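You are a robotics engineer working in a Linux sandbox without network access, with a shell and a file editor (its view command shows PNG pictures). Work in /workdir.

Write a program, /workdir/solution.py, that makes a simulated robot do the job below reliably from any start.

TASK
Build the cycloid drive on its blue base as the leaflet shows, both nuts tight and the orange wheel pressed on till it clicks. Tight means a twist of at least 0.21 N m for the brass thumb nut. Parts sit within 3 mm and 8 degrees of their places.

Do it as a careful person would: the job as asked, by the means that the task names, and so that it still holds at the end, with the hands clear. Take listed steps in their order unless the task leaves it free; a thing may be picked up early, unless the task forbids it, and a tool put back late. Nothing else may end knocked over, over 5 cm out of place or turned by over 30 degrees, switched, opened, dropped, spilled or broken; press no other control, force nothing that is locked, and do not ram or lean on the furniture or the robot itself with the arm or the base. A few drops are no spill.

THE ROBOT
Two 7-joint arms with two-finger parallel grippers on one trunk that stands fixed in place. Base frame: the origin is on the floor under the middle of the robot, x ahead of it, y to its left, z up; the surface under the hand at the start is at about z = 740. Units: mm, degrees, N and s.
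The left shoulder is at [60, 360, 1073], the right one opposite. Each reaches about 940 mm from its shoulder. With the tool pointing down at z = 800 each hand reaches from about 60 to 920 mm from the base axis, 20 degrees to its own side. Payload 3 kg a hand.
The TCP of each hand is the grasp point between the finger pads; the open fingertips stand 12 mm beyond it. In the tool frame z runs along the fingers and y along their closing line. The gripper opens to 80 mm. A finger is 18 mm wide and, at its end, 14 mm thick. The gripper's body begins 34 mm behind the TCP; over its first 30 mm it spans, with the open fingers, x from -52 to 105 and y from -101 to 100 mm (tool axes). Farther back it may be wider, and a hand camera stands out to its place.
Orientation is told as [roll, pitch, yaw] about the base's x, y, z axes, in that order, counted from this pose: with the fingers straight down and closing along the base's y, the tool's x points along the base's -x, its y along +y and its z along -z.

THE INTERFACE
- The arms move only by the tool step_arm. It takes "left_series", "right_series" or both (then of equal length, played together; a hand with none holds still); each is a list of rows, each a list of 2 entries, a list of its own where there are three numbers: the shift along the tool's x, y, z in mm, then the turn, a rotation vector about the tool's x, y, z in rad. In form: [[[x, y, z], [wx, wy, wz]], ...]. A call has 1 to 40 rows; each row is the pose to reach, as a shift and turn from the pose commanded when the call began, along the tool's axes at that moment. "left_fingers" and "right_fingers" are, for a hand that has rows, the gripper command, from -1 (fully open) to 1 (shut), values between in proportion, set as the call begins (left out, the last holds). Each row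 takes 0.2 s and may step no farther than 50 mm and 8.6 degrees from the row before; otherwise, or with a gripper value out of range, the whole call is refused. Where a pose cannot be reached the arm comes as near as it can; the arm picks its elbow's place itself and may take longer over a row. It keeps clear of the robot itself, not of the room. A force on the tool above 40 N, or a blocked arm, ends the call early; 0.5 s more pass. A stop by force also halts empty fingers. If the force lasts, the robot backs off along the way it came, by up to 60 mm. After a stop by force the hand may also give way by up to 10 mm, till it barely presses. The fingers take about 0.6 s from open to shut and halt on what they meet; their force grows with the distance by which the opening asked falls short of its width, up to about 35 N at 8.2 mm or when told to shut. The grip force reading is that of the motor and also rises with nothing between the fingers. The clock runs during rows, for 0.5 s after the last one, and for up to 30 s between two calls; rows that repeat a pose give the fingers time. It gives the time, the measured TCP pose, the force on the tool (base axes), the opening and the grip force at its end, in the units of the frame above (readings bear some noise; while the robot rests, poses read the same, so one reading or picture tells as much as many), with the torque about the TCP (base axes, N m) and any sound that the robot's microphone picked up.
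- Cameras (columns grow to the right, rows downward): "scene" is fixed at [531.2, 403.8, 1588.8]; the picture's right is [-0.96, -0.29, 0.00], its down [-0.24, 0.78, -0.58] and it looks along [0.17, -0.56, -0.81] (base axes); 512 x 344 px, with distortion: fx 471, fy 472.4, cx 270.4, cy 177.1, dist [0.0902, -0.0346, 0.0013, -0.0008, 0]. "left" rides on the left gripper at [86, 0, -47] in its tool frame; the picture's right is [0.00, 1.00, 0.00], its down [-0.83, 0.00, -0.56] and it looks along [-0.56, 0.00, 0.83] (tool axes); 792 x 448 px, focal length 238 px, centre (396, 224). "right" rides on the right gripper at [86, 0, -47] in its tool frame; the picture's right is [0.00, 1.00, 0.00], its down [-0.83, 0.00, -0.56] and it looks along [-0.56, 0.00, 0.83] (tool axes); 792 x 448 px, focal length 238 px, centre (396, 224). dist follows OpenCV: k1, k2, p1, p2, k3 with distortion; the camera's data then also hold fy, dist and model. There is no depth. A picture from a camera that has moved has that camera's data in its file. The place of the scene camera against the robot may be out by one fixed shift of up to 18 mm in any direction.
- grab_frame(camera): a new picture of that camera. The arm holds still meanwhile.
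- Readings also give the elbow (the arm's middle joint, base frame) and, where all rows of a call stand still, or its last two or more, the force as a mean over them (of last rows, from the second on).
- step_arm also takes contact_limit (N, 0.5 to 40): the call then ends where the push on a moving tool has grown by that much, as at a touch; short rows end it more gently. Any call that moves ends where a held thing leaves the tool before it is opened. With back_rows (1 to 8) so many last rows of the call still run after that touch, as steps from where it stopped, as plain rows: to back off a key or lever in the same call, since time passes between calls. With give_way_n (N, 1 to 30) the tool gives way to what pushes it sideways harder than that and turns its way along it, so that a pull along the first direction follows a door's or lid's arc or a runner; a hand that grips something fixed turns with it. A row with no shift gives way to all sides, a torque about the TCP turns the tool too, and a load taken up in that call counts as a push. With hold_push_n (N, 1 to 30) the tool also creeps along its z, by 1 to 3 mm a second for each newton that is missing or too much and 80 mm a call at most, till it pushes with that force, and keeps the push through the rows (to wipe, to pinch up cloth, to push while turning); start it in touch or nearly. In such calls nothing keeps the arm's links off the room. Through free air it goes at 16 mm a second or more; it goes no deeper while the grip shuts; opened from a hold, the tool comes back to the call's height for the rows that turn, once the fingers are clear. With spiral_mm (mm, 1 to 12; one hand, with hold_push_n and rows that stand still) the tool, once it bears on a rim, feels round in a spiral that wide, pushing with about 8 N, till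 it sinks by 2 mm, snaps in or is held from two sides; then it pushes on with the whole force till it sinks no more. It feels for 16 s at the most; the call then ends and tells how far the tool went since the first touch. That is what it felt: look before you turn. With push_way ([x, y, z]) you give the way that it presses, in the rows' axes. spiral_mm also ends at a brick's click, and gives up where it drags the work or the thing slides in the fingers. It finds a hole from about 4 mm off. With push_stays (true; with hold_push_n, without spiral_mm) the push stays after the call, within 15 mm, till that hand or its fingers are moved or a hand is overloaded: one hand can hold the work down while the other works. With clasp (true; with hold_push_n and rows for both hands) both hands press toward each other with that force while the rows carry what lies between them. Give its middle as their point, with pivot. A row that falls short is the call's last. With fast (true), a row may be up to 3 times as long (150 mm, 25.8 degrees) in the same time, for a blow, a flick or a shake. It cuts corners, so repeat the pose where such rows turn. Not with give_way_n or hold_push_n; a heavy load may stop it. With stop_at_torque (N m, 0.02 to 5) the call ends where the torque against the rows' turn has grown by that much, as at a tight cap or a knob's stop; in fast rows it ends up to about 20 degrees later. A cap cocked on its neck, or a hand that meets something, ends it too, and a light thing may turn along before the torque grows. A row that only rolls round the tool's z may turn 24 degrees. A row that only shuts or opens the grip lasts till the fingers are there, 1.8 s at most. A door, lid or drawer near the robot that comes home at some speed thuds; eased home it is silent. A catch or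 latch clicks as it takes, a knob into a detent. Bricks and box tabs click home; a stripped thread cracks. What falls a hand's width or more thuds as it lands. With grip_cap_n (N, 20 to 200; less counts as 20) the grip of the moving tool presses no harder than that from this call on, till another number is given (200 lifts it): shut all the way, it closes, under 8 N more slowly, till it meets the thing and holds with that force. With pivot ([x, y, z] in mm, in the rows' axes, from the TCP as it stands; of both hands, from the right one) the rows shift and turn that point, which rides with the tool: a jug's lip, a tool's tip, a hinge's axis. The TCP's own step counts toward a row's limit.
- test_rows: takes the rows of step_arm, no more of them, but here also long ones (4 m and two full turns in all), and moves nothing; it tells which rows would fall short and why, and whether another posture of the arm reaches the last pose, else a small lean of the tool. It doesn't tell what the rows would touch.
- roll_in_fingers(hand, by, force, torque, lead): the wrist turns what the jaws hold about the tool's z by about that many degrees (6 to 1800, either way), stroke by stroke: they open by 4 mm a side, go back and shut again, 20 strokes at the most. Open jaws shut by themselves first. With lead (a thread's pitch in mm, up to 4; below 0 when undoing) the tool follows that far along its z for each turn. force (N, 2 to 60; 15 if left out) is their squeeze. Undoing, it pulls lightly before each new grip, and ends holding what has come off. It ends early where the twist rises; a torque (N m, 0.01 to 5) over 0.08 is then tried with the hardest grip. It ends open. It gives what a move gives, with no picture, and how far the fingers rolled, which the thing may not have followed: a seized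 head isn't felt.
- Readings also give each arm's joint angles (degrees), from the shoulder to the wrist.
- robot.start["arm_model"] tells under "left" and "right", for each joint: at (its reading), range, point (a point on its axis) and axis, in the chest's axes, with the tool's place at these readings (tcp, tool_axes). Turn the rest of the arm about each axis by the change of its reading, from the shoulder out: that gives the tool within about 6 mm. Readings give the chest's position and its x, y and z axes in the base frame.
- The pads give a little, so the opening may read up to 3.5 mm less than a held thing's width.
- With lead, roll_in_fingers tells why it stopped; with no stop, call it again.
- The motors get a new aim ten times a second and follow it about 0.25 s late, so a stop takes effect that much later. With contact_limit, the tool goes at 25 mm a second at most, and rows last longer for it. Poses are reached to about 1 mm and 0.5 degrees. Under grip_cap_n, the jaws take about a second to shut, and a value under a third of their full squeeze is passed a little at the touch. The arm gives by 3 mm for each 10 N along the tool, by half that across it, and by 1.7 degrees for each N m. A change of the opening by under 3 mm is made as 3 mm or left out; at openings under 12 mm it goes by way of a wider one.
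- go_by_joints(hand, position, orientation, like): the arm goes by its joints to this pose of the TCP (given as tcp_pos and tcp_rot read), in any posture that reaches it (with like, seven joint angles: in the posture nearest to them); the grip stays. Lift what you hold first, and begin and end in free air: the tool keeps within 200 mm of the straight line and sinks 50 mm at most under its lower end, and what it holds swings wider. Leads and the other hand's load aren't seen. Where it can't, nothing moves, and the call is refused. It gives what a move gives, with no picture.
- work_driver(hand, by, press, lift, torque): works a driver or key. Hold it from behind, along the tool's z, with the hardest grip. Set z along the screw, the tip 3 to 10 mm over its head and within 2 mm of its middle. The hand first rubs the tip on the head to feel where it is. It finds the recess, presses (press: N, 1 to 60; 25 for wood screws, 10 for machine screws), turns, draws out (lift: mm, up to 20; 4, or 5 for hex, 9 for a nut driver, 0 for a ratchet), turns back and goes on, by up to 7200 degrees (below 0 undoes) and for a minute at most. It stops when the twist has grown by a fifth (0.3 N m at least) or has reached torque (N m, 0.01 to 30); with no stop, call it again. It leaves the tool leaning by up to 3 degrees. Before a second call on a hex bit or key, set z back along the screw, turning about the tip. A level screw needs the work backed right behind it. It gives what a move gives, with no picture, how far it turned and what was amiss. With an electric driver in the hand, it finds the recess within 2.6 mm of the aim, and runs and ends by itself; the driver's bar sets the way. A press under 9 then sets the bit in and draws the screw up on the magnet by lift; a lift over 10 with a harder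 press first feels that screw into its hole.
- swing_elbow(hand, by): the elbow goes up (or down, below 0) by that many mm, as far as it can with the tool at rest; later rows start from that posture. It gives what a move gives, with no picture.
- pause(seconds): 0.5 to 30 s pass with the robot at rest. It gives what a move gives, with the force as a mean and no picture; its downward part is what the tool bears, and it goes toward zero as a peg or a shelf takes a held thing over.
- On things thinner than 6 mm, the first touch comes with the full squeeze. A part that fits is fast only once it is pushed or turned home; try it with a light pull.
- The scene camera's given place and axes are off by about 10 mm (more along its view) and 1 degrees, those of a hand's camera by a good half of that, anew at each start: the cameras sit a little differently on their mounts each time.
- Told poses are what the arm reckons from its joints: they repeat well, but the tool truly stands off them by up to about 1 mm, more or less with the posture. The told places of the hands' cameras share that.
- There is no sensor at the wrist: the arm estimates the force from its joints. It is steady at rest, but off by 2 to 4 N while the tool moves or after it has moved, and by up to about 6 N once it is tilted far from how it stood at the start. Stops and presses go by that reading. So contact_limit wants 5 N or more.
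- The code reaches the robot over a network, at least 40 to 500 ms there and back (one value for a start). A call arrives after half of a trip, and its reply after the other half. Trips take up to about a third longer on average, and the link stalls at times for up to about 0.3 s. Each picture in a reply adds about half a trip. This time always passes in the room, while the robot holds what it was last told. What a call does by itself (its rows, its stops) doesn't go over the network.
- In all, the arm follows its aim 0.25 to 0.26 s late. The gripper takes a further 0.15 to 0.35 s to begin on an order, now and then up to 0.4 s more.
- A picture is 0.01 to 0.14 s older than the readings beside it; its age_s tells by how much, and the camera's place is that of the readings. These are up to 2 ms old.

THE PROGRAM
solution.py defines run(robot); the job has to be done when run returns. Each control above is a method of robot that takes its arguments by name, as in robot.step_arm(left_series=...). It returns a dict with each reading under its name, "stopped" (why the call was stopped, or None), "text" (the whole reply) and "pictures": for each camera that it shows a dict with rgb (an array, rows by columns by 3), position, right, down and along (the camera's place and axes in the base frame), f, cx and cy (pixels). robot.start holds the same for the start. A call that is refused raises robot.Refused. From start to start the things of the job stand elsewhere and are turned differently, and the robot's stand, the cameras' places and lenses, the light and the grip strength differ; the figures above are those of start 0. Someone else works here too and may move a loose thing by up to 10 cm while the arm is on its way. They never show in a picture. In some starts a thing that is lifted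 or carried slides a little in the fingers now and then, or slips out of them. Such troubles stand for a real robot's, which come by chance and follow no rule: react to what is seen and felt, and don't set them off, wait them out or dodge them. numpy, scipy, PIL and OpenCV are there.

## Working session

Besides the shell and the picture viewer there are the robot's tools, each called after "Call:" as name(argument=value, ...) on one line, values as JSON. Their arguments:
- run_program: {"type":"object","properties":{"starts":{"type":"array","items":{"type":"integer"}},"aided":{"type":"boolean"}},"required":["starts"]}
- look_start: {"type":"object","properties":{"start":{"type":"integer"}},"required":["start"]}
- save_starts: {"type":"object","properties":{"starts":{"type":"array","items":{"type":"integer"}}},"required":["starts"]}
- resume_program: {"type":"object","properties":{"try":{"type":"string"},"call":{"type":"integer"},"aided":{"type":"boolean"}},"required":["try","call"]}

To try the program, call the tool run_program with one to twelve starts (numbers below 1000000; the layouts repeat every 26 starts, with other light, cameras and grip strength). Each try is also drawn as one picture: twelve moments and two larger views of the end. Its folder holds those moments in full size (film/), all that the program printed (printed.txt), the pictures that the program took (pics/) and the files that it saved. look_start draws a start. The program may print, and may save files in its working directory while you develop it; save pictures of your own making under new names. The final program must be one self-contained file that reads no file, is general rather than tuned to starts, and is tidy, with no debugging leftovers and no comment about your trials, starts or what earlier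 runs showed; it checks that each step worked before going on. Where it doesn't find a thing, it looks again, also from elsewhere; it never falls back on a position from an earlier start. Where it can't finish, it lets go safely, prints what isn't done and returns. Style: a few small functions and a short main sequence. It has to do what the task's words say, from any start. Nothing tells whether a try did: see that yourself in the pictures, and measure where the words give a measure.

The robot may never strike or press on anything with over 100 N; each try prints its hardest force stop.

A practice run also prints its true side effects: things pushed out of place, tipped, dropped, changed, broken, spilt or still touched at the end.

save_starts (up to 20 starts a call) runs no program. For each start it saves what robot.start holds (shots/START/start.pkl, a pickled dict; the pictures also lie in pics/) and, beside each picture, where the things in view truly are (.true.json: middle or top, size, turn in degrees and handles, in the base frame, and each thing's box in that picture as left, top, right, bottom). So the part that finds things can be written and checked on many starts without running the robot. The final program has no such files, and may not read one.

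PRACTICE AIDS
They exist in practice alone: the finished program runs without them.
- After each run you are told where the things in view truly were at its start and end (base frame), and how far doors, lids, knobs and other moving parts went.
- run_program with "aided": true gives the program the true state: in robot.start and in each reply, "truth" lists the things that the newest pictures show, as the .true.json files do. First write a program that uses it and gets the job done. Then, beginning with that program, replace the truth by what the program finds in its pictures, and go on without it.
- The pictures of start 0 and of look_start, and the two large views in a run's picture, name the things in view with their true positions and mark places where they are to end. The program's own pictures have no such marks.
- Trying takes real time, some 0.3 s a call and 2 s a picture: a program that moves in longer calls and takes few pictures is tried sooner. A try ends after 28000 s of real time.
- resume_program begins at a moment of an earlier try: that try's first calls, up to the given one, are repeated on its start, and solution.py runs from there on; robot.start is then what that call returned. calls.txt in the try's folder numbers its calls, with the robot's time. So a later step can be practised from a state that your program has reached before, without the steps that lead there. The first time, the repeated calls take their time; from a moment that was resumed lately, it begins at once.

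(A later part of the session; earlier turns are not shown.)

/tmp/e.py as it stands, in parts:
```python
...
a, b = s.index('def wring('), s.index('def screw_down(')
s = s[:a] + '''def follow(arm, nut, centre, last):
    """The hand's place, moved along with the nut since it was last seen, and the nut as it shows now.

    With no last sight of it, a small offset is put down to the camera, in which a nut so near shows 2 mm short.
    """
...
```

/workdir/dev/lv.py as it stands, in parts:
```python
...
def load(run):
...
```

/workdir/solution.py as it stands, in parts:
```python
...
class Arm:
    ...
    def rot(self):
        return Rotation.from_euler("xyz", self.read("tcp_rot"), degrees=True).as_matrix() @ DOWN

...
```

Call:
run_program(starts=[171,152,153,154,155,156,157,158,159,160])

```text
start 171: the program ran to its end; ended at 879 s after 583 calls; force stops 0; side effects: none; picture: runs/048_start171/film.png
truly, at the start (base frame, mm): ring roller middle [845.0, 165.0, 755.0], turned -90.0 degrees; ring roller middle [845.0, 113.0, 755.0], turned -90.0 degrees; ring roller middle [845.0, 61.0, 755.0], turned -90.0 degrees; ring roller middle [793.0, 165.0, 755.0], turned -90.0 degrees; ring roller middle [793.0, 113.0, 755.0], turned -90.0 degrees; ring roller middle [793.0, 61.0, 755.0], turned -90.0 degrees; bridge spacer middle [735.0, 165.0, 759.0], turned -90.0 degrees; bridge spacer middle [735.0, 113.0, 759.0], turned -90.0 degrees; eccentric cam middle [735.0, 61.0, 755.0], turned -90.0 degrees; cam bearing middle [635.0, 160.0, 754.0], turned 180.0 degrees; lobed disc middle [817.0, -243.0, 755.0], turned 60.0 degrees; output hub middle [706.0, -257.0, 771.0], turned 97.0 degrees; bearing bridge middle [640.0, -75.0, 760.0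], turned -90.0 degrees; top bearing middle [668.0, -331.0, 751.0], turned 62.0 degrees; brass thumb nut middle [630.0, 100.0, 753.0], turned 180.0 degrees; brass thumb nut middle [670.0, 50.0, 753.0], turned 180.0 degrees
truly, at the end (base frame, mm): ring roller middle [745.0, -70.0, 805.0], turned 49.0 degrees; ring roller middle [764.0, -112.0, 805.0], turned 101.0 degrees; ring roller middle [809.0, -116.0, 805.0], turned -37.0 degrees; ring roller middle [772.0, -33.0, 805.0], turned -100.0 degrees; ring roller middle [817.0, -37.0, 805.0], turned -31.0 degrees; ring roller middle [836.0, -79.0, 805.0], turned -178.0 degrees; bridge spacer middle [784.0, -145.0, 809.0], turned -117.0 degrees; bridge spacer middle [798.0, -5.0, 809.0], turned -106.0 degrees; lobed disc middle [795.0, -76.0, 805.0], turned 49.0 degrees; output hub middle [791.0, -75.0, 823.0], turned 121.0 degrees; bearing bridge middle [791.0, -74.0, 825.0], turned -96.0 degrees; top bearing middle [791.0, -75.0, 829.0], turned 134.0 degrees; brass thumb nut middle [783.0, -144.0, 837.0], turned -86.0 degrees; brass thumb nut middle [798.0, -5.0, 837.0], turned -136.0 degrees; output wheel middle [791.0, -75.0, 844.0], turned -78.0 degrees; yellow wiping cloth middle [638.0, -477.0, 758.0], its own corners [[713.0, -424.0, 745.0], [578.0, -419.0, 745.0], [574.0, -532.0, 745.0], [696.0, -535.0, 745.0]], 30% lying open
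Trying again: the fingers did not shut on the roller.
The nut bore a twist of 0.31 N m.
The nut bore a twist of 0.32 N m.
The drive is built.

start 152: the program ran to its end; ended at 861 s after 528 calls; force stops 0; side effects: none; picture: runs/048_start152/film.png
truly, at the start (base frame, mm): ring roller middle [845.0, 115.0, 755.0], turned -90.0 degrees; ring roller middle [845.0, 63.0, 755.0], turned -90.0 degrees; ring roller middle [845.0, 11.0, 755.0], turned -90.0 degrees; ring roller middle [793.0, 115.0, 755.0], turned -90.0 degrees; ring roller middle [793.0, 63.0, 755.0], turned -90.0 degrees; ring roller middle [793.0, 11.0, 755.0], turned -90.0 degrees; bridge spacer middle [735.0, 115.0, 759.0], turned -90.0 degrees; bridge spacer middle [735.0, 63.0, 759.0], turned -90.0 degrees; eccentric cam middle [735.0, 11.0, 755.0], turned -90.0 degrees; cam bearing middle [635.0, 110.0, 754.0], turned 180.0 degrees; lobed disc middle [829.0, -277.0, 755.0], turned -57.0 degrees; output hub middle [717.0, -325.0, 771.0], turned -90.0 degrees; bearing bridge middle [640.0, -125.0, 760.0], turned -90.0 degrees; top bearing middle [823.0, -387.0, 751.0], turned -23.0 degrees; brass thumb nut middle [630.0, 50.0, 753.0], turned 180.0 degrees; brass thumb nut middle [670.0, 0.0, 753.0], turned 180.0 degrees
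truly, at the end (base frame, mm): ring roller middle [743.0, -125.0, 805.0], turned 88.0 degrees; ring roller middle [766.0, -165.0, 805.0], turned 75.0 degrees; ring roller middle [812.0, -164.0, 805.0], turned -169.0 degrees; ring roller middle [765.0, -85.0, 805.0], turned -83.0 degrees; bridge spacer middle [789.0, -195.0, 809.0], turned -60.0 degrees; bridge spacer middle [788.0, -54.0, 809.0], turned -50.0 degrees; lobed disc middle [791.0, -127.0, 805.0], turned -17.0 degrees; output hub middle [789.0, -125.0, 823.0], turned -89.0 degrees; bearing bridge middle [789.0, -125.0, 825.0], turned -89.0 degrees; top bearing middle [790.0, -125.0, 829.0], turned -114.0 degrees; brass thumb nut middle [790.0, -195.0, 837.0], turned -80.0 degrees; brass thumb nut middle [788.0, -55.0, 837.0], turned -94.0 degrees; output wheel middle [789.0, -125.0, 844.0], turned -102.0 degrees; yellow wiping cloth middle [637.0, -527.0, 758.0], its own corners [[713.0, -475.0, 745.0], [578.0, -469.0, 745.0], [574.0, -582.0, 745.0], [696.0, -586.0, 745.0]], 30% lying open; blue t-shirt middle [722.0, 329.0, 756.0], its own corners (two of the hem, then the upper outer ends) [[564.0, 425.0, 763.0], [870.0, 465.0, 765.0], [878.0, 293.0, 768.0], [564.0, 282.0, 781.0]], the middle of its top edge [717.0, 197.0, 766.0], 45% lying open; shirt basket middle [720.0, 330.0, 765.0], turned -90.0 degrees
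The nut bore a twist of 0.40 N m.
The nut bore a twist of 0.41 N m.
The drive is built.

start 153: the program ran to its end; ended at 763 s after 498 calls; force stops 0; side effects: none; picture: runs/048_start153/film.png
truly, at the start (base frame, mm): ring roller middle [845.0, 65.0, 755.0], turned -90.0 degrees; ring roller middle [845.0, 13.0, 755.0], turned -90.0 degrees; ring roller middle [845.0, -39.0, 755.0], turned -90.0 degrees; ring roller middle [793.0, 65.0, 755.0], turned -90.0 degrees; ring roller middle [793.0, 13.0, 755.0], turned -90.0 degrees; ring roller middle [793.0, -39.0, 755.0], turned -90.0 degrees; bridge spacer middle [735.0, 65.0, 759.0], turned -90.0 degrees; bridge spacer middle [735.0, 13.0, 759.0], turned -90.0 degrees; eccentric cam middle [735.0, -39.0, 755.0], turned -90.0 degrees; cam bearing middle [635.0, 60.0, 754.0], turned 180.0 degrees; lobed disc middle [818.0, -349.0, 755.0], turned 12.0 degrees; output hub middle [683.0, -316.0, 771.0], turned 99.0 degrees; bearing bridge middle [640.0, -175.0, 760.0], turned -90.0 degrees; top bearing middle [697.0, -205.0, 751.0], turned -98.0 degrees; brass thumb nut middle [630.0, 0.0, 753.0], turned 180.0 degrees; brass thumb nut middle [670.0, -50.0, 753.0], turned 180.0 degrees
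truly, at the end (base frame, mm): ring roller middle [743.0, -171.0, 805.0], turned -70.0 degrees; ring roller middle [762.0, -212.0, 805.0], turned 132.0 degrees; ring roller middle [769.0, -133.0, 805.0], turned 116.0 degrees; ring roller middle [808.0, -216.0, 805.0], turned 58.0 degrees; ring roller middle [814.0, -137.0, 805.0], turned -22.0 degrees; ring roller middle [834.0, -179.0, 805.0], turned -135.0 degrees; bridge spacer middle [782.0, -245.0, 809.0], turned -152.0 degrees; bridge spacer middle [795.0, -105.0, 809.0], turned -103.0 degrees; lobed disc middle [791.0, -178.0, 805.0], turned -23.0 degrees; output hub middle [789.0, -175.0, 823.0], turned 121.0 degrees; bearing bridge middle [788.0, -175.0, 825.0], turned -95.0 degrees; top bearing middle [789.0, -175.0, 829.0], turned -98.0 degrees; brass thumb nut middle [782.0, -244.0, 837.0], turned -86.0 degrees; brass thumb nut middle [794.0, -105.0, 837.0], turned -97.0 degrees; output wheel middle [789.0, -175.0, 844.0], turned -90.0 degrees; yellow wiping cloth middle [637.0, -577.0, 758.0], its own corners [[712.0, -525.0, 745.0], [578.0, -519.0, 745.0], [574.0, -632.0, 745.0], [696.0, -636.0, 745.0]], 30% lying open
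The nut bore a twist of 0.33 N m.
The nut bore a twist of 0.49 N m.
The drive is built.

start 154: the program ran to its end; ended at 906 s after 512 calls; force stops 0; side effects: none; picture: runs/048_start154/film.png
truly, at the start (base frame, mm): ring roller middle [845.0, 65.0, 755.0], turned -90.0 degrees; ring roller middle [845.0, 13.0, 755.0], turned -90.0 degrees; ring roller middle [845.0, -39.0, 755.0], turned -90.0 degrees; ring roller middle [793.0, 65.0, 755.0], turned -90.0 degrees; ring roller middle [793.0, 13.0, 755.0], turned -90.0 degrees; ring roller middle [793.0, -39.0, 755.0], turned -90.0 degrees; bridge spacer middle [735.0, 65.0, 759.0], turned -90.0 degrees; bridge spacer middle [735.0, 13.0, 759.0], turned -90.0 degrees; eccentric cam middle [735.0, -39.0, 755.0], turned -90.0 degrees; cam bearing middle [635.0, 60.0, 754.0], turned 180.0 degrees; lobed disc middle [835.0, -413.0, 755.0], turned 18.0 degrees; output hub middle [698.0, -322.0, 771.0], turned -21.0 degrees; bearing bridge middle [640.0, -175.0, 760.0], turned -90.0 degrees; top bearing middle [696.0, -116.0, 751.0], turned 57.0 degrees; brass thumb nut middle [630.0, 0.0, 753.0], turned 180.0 degrees; brass thumb nut middle [670.0, -50.0, 753.0], turned 180.0 degrees
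truly, at the end (base frame, mm): ring roller middle [745.0, -175.0, 805.0], turned -66.0 degrees; ring roller middle [768.0, -215.0, 805.0], turned -40.0 degrees; ring roller middle [814.0, -214.0, 805.0], turned 180.0 degrees; ring roller middle [767.0, -135.0, 805.0], turned 51.0 degrees; ring roller middle [837.0, -174.0, 805.0], turned -132.0 degrees; bridge spacer middle [792.0, -245.0, 809.0], turned -146.0 degrees; bridge spacer middle [790.0, -105.0, 809.0], turned -76.0 degrees; lobed disc middle [793.0, -172.0, 805.0], turned -164.0 degrees; output hub middle [791.0, -175.0, 823.0], turned -20.0 degrees; bearing bridge middle [791.0, -174.0, 825.0], turned -89.0 degrees; top bearing middle [791.0, -175.0, 829.0], turned 95.0 degrees; brass thumb nut middle [791.0, -245.0, 837.0], turned -79.0 degrees; brass thumb nut middle [790.0, -105.0, 837.0], turned -96.0 degrees; output wheel middle [791.0, -175.0, 844.0], turned 90.0 degrees; yellow wiping cloth middle [637.0, -577.0, 758.0], its own corners [[712.0, -525.0, 745.0], [578.0, -519.0, 745.0], [574.0, -632.0, 745.0], [696.0, -636.0, 745.0]], 30% lying open; blue t-shirt middle [722.0, 279.0, 756.0], its own corners (two of the hem, then the upper outer ends) [[564.0, 375.0, 763.0], [870.0, 415.0, 765.0], [878.0, 243.0, 768.0], [564.0, 232.0, 781.0]], the middle of its top edge [717.0, 147.0, 766.0], 45% lying open
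The nut bore a twist of 0.40 N m.
The nut bore a twist of 0.38 N m.
The drive is built.

start 155: the program ran to its end; ended at 923 s after 542 calls; force stops 0; side effects: none; picture: runs/048_start155/film.png
truly, at the start (base frame, mm): ring roller middle [845.0, 65.0, 755.0], turned -90.0 degrees; ring roller middle [845.0, 13.0, 755.0], turned -90.0 degrees; ring roller middle [845.0, -39.0, 755.0], turned -90.0 degrees; ring roller middle [793.0, 65.0, 755.0], turned -90.0 degrees; ring roller middle [793.0, 13.0, 755.0], turned -90.0 degrees; ring roller middle [793.0, -39.0, 755.0], turned -90.0 degrees; bridge spacer middle [735.0, 65.0, 759.0], turned -90.0 degrees; bridge spacer middle [735.0, 13.0, 759.0], turned -90.0 degrees; eccentric cam middle [735.0, -39.0, 755.0], turned -90.0 degrees; cam bearing middle [635.0, 60.0, 754.0], turned 180.0 degrees; lobed disc middle [839.0, -361.0, 755.0], turned 30.0 degrees; output hub middle [721.0, -394.0, 771.0], turned 95.0 degrees; bearing bridge middle [640.0, -175.0, 760.0], turned -90.0 degrees; top bearing middle [607.0, -292.0, 751.0], turned 149.0 degrees; brass thumb nut middle [630.0, 0.0, 753.0], turned 180.0 degrees; brass thumb nut middle [670.0, -50.0, 753.0], turned 180.0 degrees
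truly, at the end (base frame, mm): ring roller middle [743.0, -174.0, 805.0], turned -148.0 degrees; ring roller middle [766.0, -214.0, 805.0], turned -38.0 degrees; ring roller middle [767.0, -134.0, 805.0], turned -177.0 degrees; bridge spacer middle [788.0, -245.0, 809.0], turned -148.0 degrees; bridge spacer middle [790.0, -104.0, 809.0], turned -99.0 degrees; lobed disc middle [791.0, -177.0, 805.0], turned -18.0 degrees; output hub middle [790.0, -174.0, 823.0], turned 126.0 degrees; bearing bridge middle [790.0, -175.0, 825.0], turned -91.0 degrees; top bearing middle [790.0, -175.0, 829.0], turned 153.0 degrees; brass thumb nut middle [790.0, -105.0, 837.0], turned -92.0 degrees; output wheel middle [790.0, -174.0, 844.0], turned -90.0 degrees; yellow wiping cloth middle [637.0, -577.0, 758.0], its own corners [[712.0, -525.0, 745.0], [578.0, -519.0, 745.0], [574.0, -632.0, 745.0], [696.0, -636.0, 745.0]], 30% lying open; blue t-shirt middle [722.0, 279.0, 756.0], its own corners (two of the hem, then the upper outer ends) [[564.0, 375.0, 763.0], [870.0, 415.0, 765.0], [878.0, 243.0, 768.0], [564.0, 232.0, 781.0]], the middle of its top edge [717.0, 147.0, 766.0], 45% lying open; shirt basket middle [720.0, 280.0, 765.0], turned -90.0 degrees; green wiping cloth middle [780.0, -574.0, 760.0], its own corners [[831.0, -496.0, 745.0], [712.0, -497.0, 745.0], [710.0, -648.0, 750.0], [845.0, -634.0, 745.0]], 32% lying open; cloth tray middle [775.0, -570.0, 755.0], turned -90.0 degrees
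The nut bore a twist of 0.36 N m.
The nut bore a twist of 0.32 N m.
The drive is built.

start 156: the program ran to its end; ended at 864 s after 566 calls; force stops 0; side effects: none; picture: runs/048_start156/film.png
truly, at the start (base frame, mm): ring roller middle [845.0, 115.0, 755.0], turned -90.0 degrees; ring roller middle [845.0, 63.0, 755.0], turned -90.0 degrees; ring roller middle [845.0, 11.0, 755.0], turned -90.0 degrees; ring roller middle [793.0, 115.0, 755.0], turned -90.0 degrees; ring roller middle [793.0, 63.0, 755.0], turned -90.0 degrees; ring roller middle [793.0, 11.0, 755.0], turned -90.0 degrees; bridge spacer middle [735.0, 115.0, 759.0], turned -90.0 degrees; bridge spacer middle [735.0, 63.0, 759.0], turned -90.0 degrees; eccentric cam middle [735.0, 11.0, 755.0], turned -90.0 degrees; cam bearing middle [635.0, 110.0, 754.0], turned 180.0 degrees; lobed disc middle [841.0, -285.0, 755.0], turned -63.0 degrees; output hub middle [734.0, -258.0, 771.0], turned 2.0 degrees; bearing bridge middle [640.0, -125.0, 760.0], turned -90.0 degrees; top bearing middle [600.0, -241.0, 751.0], turned 93.0 degrees; brass thumb nut middle [630.0, 50.0, 753.0], turned 180.0 degrees; brass thumb nut middle [670.0, 0.0, 753.0], turned 180.0 degrees
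truly, at the end (base frame, mm): ring roller middle [742.0, -122.0, 805.0], turned 18.0 degrees; ring roller middle [762.0, -163.0, 805.0], turned -174.0 degrees; ring roller middle [808.0, -165.0, 805.0], turned -44.0 degrees; ring roller middle [766.0, -84.0, 805.0], turned -91.0 degrees; ring roller middle [812.0, -86.0, 805.0], turned 179.0 degrees; ring roller middle [833.0, -127.0, 805.0], turned -142.0 degrees; bridge spacer middle [784.0, -194.0, 809.0], turned -64.0 degrees; bridge spacer middle [792.0, -55.0, 809.0], turned -34.0 degrees; lobed disc middle [790.0, -123.0, 805.0], turned -163.0 degrees; output hub middle [788.0, -125.0, 823.0], turned -20.0 degrees; bearing bridge middle [788.0, -125.0, 825.0], turned -93.0 degrees; top bearing middle [788.0, -125.0, 829.0], turned 94.0 degrees; brass thumb nut middle [784.0, -194.0, 837.0], turned -83.0 degrees; brass thumb nut middle [791.0, -55.0, 837.0], turned -91.0 degrees; output wheel middle [788.0, -125.0, 844.0], turned 1.0 degrees; yellow wiping cloth middle [637.0, -527.0, 758.0], its own corners [[713.0, -475.0, 745.0], [578.0, -469.0, 745.0], [574.0, -582.0, 745.0], [696.0, -586.0, 745.0]], 30% lying open
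Trying again: the fingers did not shut on the roller.
The nut bore a twist of 0.33 N m.
The nut bore a twist of 0.26 N m.
The drive is built.

start 157: the program ran to its end; ended at 480 s after 255 calls; force stops 0; side effects: none; picture: runs/048_start157/film.png
truly, at the start (base frame, mm): ring roller middle [845.0, 165.0, 755.0], turned -90.0 degrees; ring roller middle [845.0, 113.0, 755.0], turned -90.0 degrees; ring roller middle [845.0, 61.0, 755.0], turned -90.0 degrees; ring roller middle [793.0, 165.0, 755.0], turned -90.0 degrees; ring roller middle [793.0, 113.0, 755.0], turned -90.0 degrees; ring roller middle [793.0, 61.0, 755.0], turned -90.0 degrees; bridge spacer middle [735.0, 165.0, 759.0], turned -90.0 degrees; bridge spacer middle [735.0, 113.0, 759.0], turned -90.0 degrees; eccentric cam middle [735.0, 61.0, 755.0], turned -90.0 degrees; cam bearing middle [635.0, 160.0, 754.0], turned 180.0 degrees; lobed disc middle [841.0, -237.0, 755.0], turned -30.0 degrees; output hub middle [717.0, -275.0, 771.0], turned -90.0 degrees; bearing bridge middle [640.0, -75.0, 760.0], turned -90.0 degrees; top bearing middle [694.0, -187.0, 751.0], turned 109.0 degrees; brass thumb nut middle [630.0, 100.0, 753.0], turned 180.0 degrees; brass thumb nut middle [670.0, 50.0, 753.0], turned 180.0 degrees
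truly, at the end (base frame, mm): ring roller middle [845.0, 165.0, 755.0], turned -90.0 degrees; ring roller middle [767.0, -115.0, 805.0], turned 98.0 degrees; ring roller middle [814.0, -115.0, 805.0], turned -37.0 degrees; ring roller middle [767.0, -35.0, 805.0], turned -89.0 degrees; ring roller middle [813.0, -35.0, 805.0], turned -26.0 degrees; ring roller middle [836.0, -75.0, 805.0], turned 59.0 degrees; bridge spacer middle [735.0, 165.0, 759.0], turned -90.0 degrees; bridge spacer middle [735.0, 113.0, 759.0], turned -90.0 degrees; eccentric cam middle [794.0, -75.0, 805.0], turned -91.0 degrees; cam bearing middle [794.0, -75.0, 804.0], turned 116.0 degrees; lobed disc middle [841.0, -237.0, 755.0], turned -30.0 degrees; output hub middle [717.0, -275.0, 771.0], turned -90.0 degrees; bearing bridge middle [640.0, -75.0, 760.0], turned -90.0 degrees; top bearing middle [694.0, -187.0, 751.0], turned 109.0 degrees; brass thumb nut middle [630.0, 100.0, 753.0], turned 180.0 degrees; brass thumb nut middle [670.0, 50.0, 753.0], turned 180.0 degrees
Trying again: something is in the way at the roller.
Trying again: something is in the way at the roller.
Trying again: something is in the way at the roller.
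Trying again: something is in the way at the roller.
Trying again: something is in the way at the roller.
Stopped: the roller does not go onto its place. Not done: bridge, lobed disc, hub, wheel, top bearing, nut, roller, spacer.

start 158: the program ran to its end; ended at 829 s after 541 calls; force stops 0; side effects: none; picture: runs/048_start158/film.png
truly, at the start (base frame, mm): ring roller middle [845.0, 65.0, 755.0], turned -90.0 degrees; ring roller middle [845.0, 13.0, 755.0], turned -90.0 degrees; ring roller middle [845.0, -39.0, 755.0], turned -90.0 degrees; ring roller middle [793.0, 65.0, 755.0], turned -90.0 degrees; ring roller middle [793.0, 13.0, 755.0], turned -90.0 degrees; ring roller middle [793.0, -39.0, 755.0], turned -90.0 degrees; bridge spacer middle [735.0, 65.0, 759.0], turned -90.0 degrees; bridge spacer middle [735.0, 13.0, 759.0], turned -90.0 degrees; eccentric cam middle [735.0, -39.0, 755.0], turned -90.0 degrees; cam bearing middle [635.0, 60.0, 754.0], turned 180.0 degrees; lobed disc middle [830.0, -338.0, 755.0], turned -167.0 degrees; output hub middle [717.0, -375.0, 771.0], turned -90.0 degrees; bearing bridge middle [640.0, -175.0, 760.0], turned -90.0 degrees; top bearing middle [664.0, -289.0, 751.0], turned -155.0 degrees; brass thumb nut middle [630.0, 0.0, 753.0], turned 180.0 degrees; brass thumb nut middle [670.0, -50.0, 753.0], turned 180.0 degrees
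truly, at the end (base frame, mm): ring roller middle [745.0, -170.0, 805.0], turned -63.0 degrees; ring roller middle [765.0, -211.0, 805.0], turned -48.0 degrees; ring roller middle [811.0, -214.0, 805.0], turned 179.0 degrees; ring roller middle [770.0, -132.0, 805.0], turned 67.0 degrees; bridge spacer middle [786.0, -244.0, 809.0], turned -93.0 degrees; bridge spacer middle [796.0, -103.0, 809.0], turned -50.0 degrees; lobed disc middle [795.0, -172.0, 805.0], turned 124.0 degrees; output hub middle [791.0, -173.0, 823.0], turned -94.0 degrees; bearing bridge middle [791.0, -173.0, 825.0], turned -94.0 degrees; top bearing middle [791.0, -173.0, 829.0], turned 132.0 degrees; brass thumb nut middle [795.0, -103.0, 837.0], turned -104.0 degrees; output wheel middle [791.0, -173.0, 844.0], turned 58.0 degrees; yellow wiping cloth middle [637.0, -577.0, 758.0], its own corners [[712.0, -525.0, 745.0], [578.0, -519.0, 745.0], [574.0, -632.0, 745.0], [696.0, -636.0, 745.0]], 30% lying open; blue t-shirt middle [722.0, 279.0, 756.0], its own corners (two of the hem, then the upper outer ends) [[564.0, 375.0, 763.0], [870.0, 415.0, 765.0], [878.0, 243.0, 768.0], [564.0, 232.0, 781.0]], the middle of its top edge [717.0, 147.0, 766.0], 45% lying open; shirt basket middle [720.0, 280.0, 765.0], turned -90.0 degrees; green wiping cloth middle [780.0, -574.0, 760.0], its own corners [[831.0, -496.0, 745.0], [712.0, -497.0, 745.0], [710.0, -648.0, 750.0], [845.0, -634.0, 745.0]], 32% lying open
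The nut bore a twist of 0.32 N m.
The nut bore a twist of 0.30 N m.
The drive is built.

start 159: the program ran to its end; ended at 981 s after 527 calls; force stops 0; side effects: none; picture: runs/048_start159/film.png
truly, at the start (base frame, mm): ring roller middle [845.0, 65.0, 755.0], turned -90.0 degrees; ring roller middle [845.0, 13.0, 755.0], turned -90.0 degrees; ring roller middle [845.0, -39.0, 755.0], turned -90.0 degrees; ring roller middle [793.0, 65.0, 755.0], turned -90.0 degrees; ring roller middle [793.0, 13.0, 755.0], turned -90.0 degrees; ring roller middle [793.0, -39.0, 755.0], turned -90.0 degrees; bridge spacer middle [735.0, 65.0, 759.0], turned -90.0 degrees; bridge spacer middle [735.0, 13.0, 759.0], turned -90.0 degrees; eccentric cam middle [735.0, -39.0, 755.0], turned -90.0 degrees; cam bearing middle [635.0, 60.0, 754.0], turned 180.0 degrees; lobed disc middle [818.0, -376.0, 755.0], turned -75.0 degrees; output hub middle [717.0, -375.0, 771.0], turned -90.0 degrees; bearing bridge middle [640.0, -175.0, 760.0], turned -90.0 degrees; top bearing middle [761.0, -300.0, 751.0], turned 173.0 degrees; brass thumb nut middle [630.0, 0.0, 753.0], turned 180.0 degrees; brass thumb nut middle [670.0, -50.0, 753.0], turned 180.0 degrees
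truly, at the end (base frame, mm): ring roller middle [741.0, -174.0, 805.0], turned -165.0 degrees; ring roller middle [763.0, -214.0, 805.0], turned -48.0 degrees; ring roller middle [765.0, -135.0, 805.0], turned 100.0 degrees; ring roller middle [808.0, -216.0, 805.0], turned -30.0 degrees; ring roller middle [811.0, -136.0, 805.0], turned 4.0 degrees; ring roller middle [833.0, -177.0, 805.0], turned -139.0 degrees; bridge spacer middle [784.0, -245.0, 809.0], turned -90.0 degrees; bridge spacer middle [790.0, -105.0, 809.0], turned -79.0 degrees; lobed disc middle [788.0, -176.0, 805.0], turned -94.0 degrees; output hub middle [788.0, -175.0, 823.0], turned -95.0 degrees; bearing bridge middle [788.0, -175.0, 825.0], turned -92.0 degrees; top bearing middle [788.0, -175.0, 829.0], turned 75.0 degrees; brass thumb nut middle [784.0, -245.0, 837.0], turned -78.0 degrees; brass thumb nut middle [789.0, -105.0, 837.0], turned -93.0 degrees; output wheel middle [788.0, -175.0, 844.0], turned -77.0 degrees; yellow wiping cloth middle [638.0, -577.0, 758.0], its own corners [[713.0, -524.0, 745.0], [578.0, -519.0, 745.0], [574.0, -632.0, 745.0], [696.0, -635.0, 745.0]], 30% lying open
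The nut bore a twist of 0.36 N m.
The nut bore a twist of 0.31 N m.
The drive is built.

start 160: the program ran to its end; ended at 897 s after 503 calls; force stops 0; side effects: none; picture: runs/048_start160/film.png
truly, at the start (base frame, mm): ring roller middle [845.0, 65.0, 755.0], turned -90.0 degrees; ring roller middle [845.0, 13.0, 755.0], turned -90.0 degrees; ring roller middle [845.0, -39.0, 755.0], turned -90.0 degrees; ring roller middle [793.0, 65.0, 755.0], turned -90.0 degrees; ring roller middle [793.0, 13.0, 755.0], turned -90.0 degrees; ring roller middle [793.0, -39.0, 755.0], turned -90.0 degrees; bridge spacer middle [735.0, 65.0, 759.0], turned -90.0 degrees; bridge spacer middle [735.0, 13.0, 759.0], turned -90.0 degrees; eccentric cam middle [735.0, -39.0, 755.0], turned -90.0 degrees; cam bearing middle [635.0, 60.0, 754.0], turned 180.0 degrees; lobed disc middle [835.0, -324.0, 755.0], turned 11.0 degrees; output hub middle [805.0, -424.0, 771.0], turned -23.0 degrees; bearing bridge middle [640.0, -175.0, 760.0], turned -90.0 degrees; top bearing middle [717.0, -290.0, 751.0], turned -98.0 degrees; brass thumb nut middle [630.0, 0.0, 753.0], turned 180.0 degrees; brass thumb nut middle [670.0, -50.0, 753.0], turned 180.0 degrees
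truly, at the end (base frame, mm): ring roller middle [744.0, -176.0, 805.0], turned -62.0 degrees; ring roller middle [767.0, -216.0, 805.0], turned -47.0 degrees; ring roller middle [767.0, -136.0, 805.0], turned -177.0 degrees; ring roller middle [812.0, -136.0, 805.0], turned 6.0 degrees; ring roller middle [835.0, -176.0, 805.0], turned -142.0 degrees; bridge spacer middle [790.0, -246.0, 809.0], turned -149.0 degrees; bridge spacer middle [790.0, -106.0, 809.0], turned -98.0 degrees; lobed disc middle [791.0, -176.0, 805.0], turned -90.0 degrees; output hub middle [790.0, -176.0, 823.0], turned -91.0 degrees; bearing bridge middle [790.0, -176.0, 825.0], turned -90.0 degrees; top bearing middle [790.0, -176.0, 829.0], turned -106.0 degrees; brass thumb nut middle [790.0, -246.0, 837.0], turned -80.0 degrees; brass thumb nut middle [789.0, -106.0, 837.0], turned -97.0 degrees; output wheel middle [790.0, -176.0, 844.0], turned -169.0 degrees; yellow wiping cloth middle [637.0, -577.0, 758.0], its own corners [[712.0, -525.0, 745.0], [578.0, -519.0, 745.0], [574.0, -632.0, 745.0], [696.0, -636.0, 745.0]], 30% lying open; blue t-shirt middle [722.0, 279.0, 756.0], its own corners (two of the hem, then the upper outer ends) [[564.0, 375.0, 763.0], [870.0, 415.0, 765.0], [878.0, 243.0, 768.0], [564.0, 232.0, 781.0]], the middle of its top edge [717.0, 147.0, 766.0], 45% lying open
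The nut bore a twist of 0.43 N m.
The nut bore a twist of 0.41 N m.
The drive is built.
```

```bash
cd /workdir && cmp solution.py final_048.py && python - <<'EOF'
import glob, cv2, numpy as np, json, os
tiles=[]
for s in (171,152,153,154,155,156,158,159,160):
    f=sorted(glob.glob(f'runs/048_start{s}/pics/*_right.png'))[-1]
    im=cv2.imread(f)[30:370,200:600]; cv2.putText(im,str(s),(5,22),0,0.8,(0,255,255),2); tiles.append(im)
fs=sorted(glob.glob('runs/048_start157/pics/*.json'))
L=[f for f in fs if '_left' in f][-5:]
for f in L[-2:]:
    im=cv2.imread(f[:-5]+'.png')[30:370,200:600]; cv2.putText(im,'157 '+os.path.basename(f)[:5],(5,22),0,0.8,(0,255,255),2); tiles.append(im)
f=sorted(glob.glob('runs/048_start157/film/11_*.png'))[0]; tiles.append(cv2.resize(cv2.imread(f),(400,340)))
cv2.imwrite('pics/a.png',np.vstack([np.hstack(tiles[i:i+4]) for i in range(0,12,4)]))
CA=np.array([[0, 1, 0], [-0.8271, 0, -0.5621], [-0.5621, 0, 0.8271]]).T
for f in L:
    j=json.load(open(f)); R=np.array([j['right'],j['down'],j['along']]).T; rot=R@CA.T
    print(os.path.basename(f),np.round(np.array(j['position'])-rot@[86,0,-47]),'axis',rot[:,2].round(2))
EOF
```

```text
235_left.json [845. 168. 827.] axis [ 0.14 -0.01 -0.99]
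249_left.json [845. 171. 827.] axis [ 0.12 -0.08 -0.99]
263_left.json [845. 169. 828.] axis [ 0.14 -0.   -0.99]
277_left.json [846. 169. 827.] axis [ 0.14 -0.   -0.99]
291_left.json [845. 169. 827.] axis [ 0.15 -0.   -0.99]
```

View /workdir/pics/a.png

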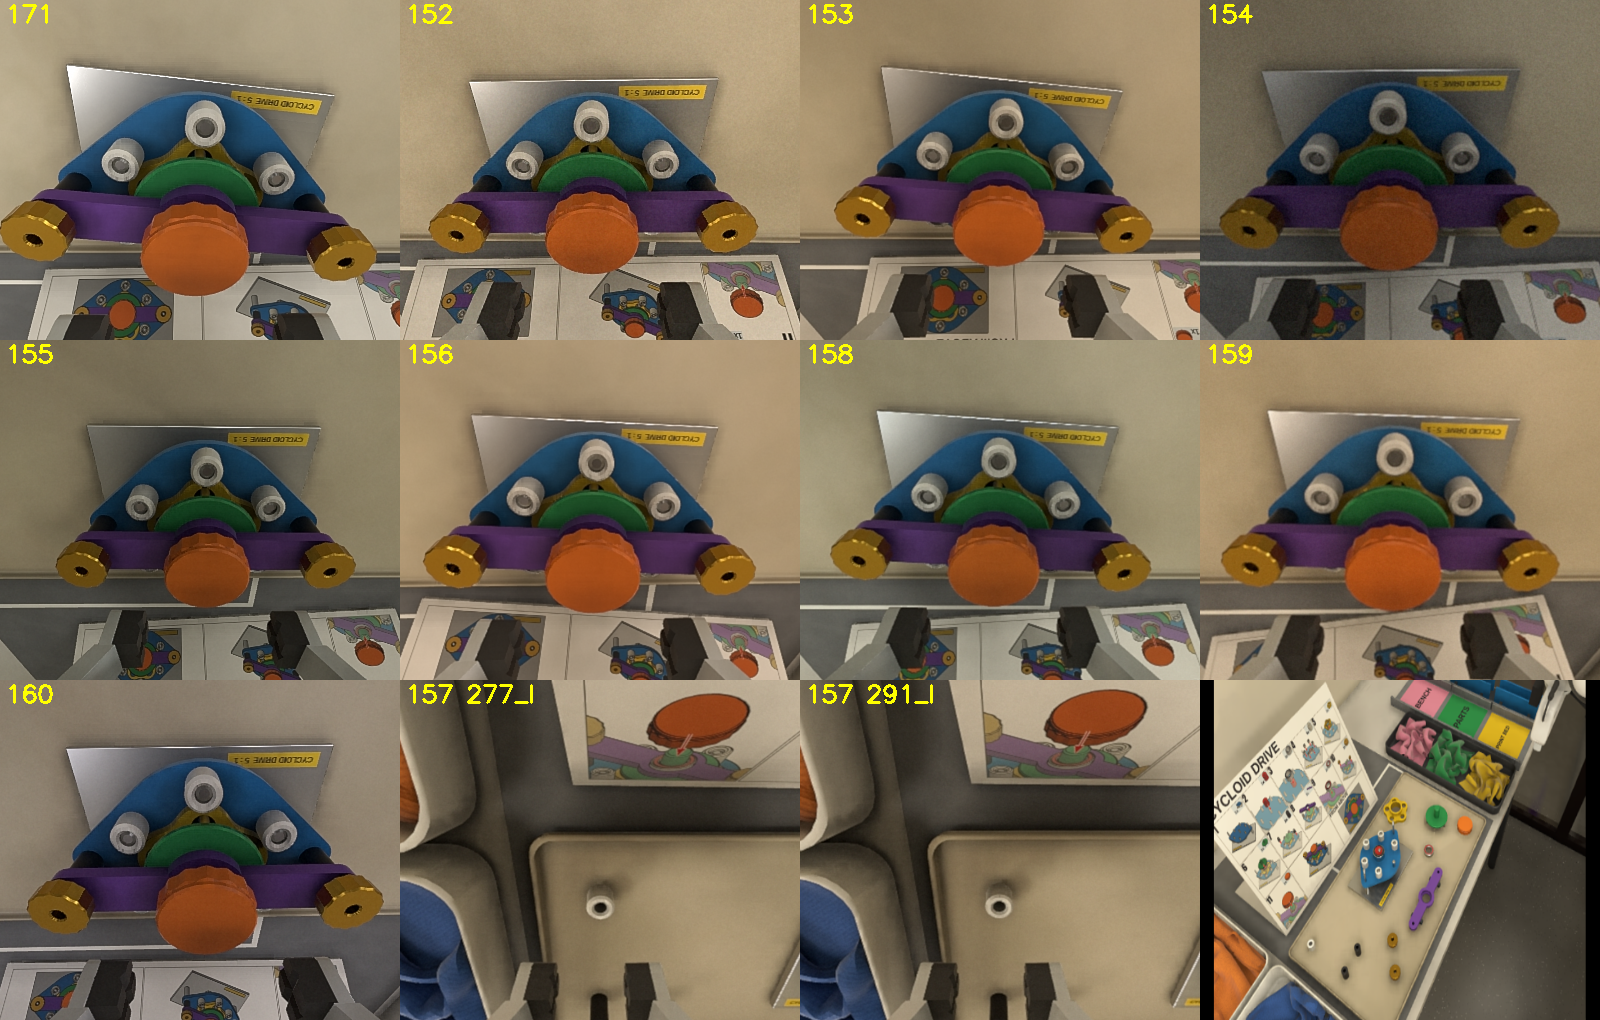

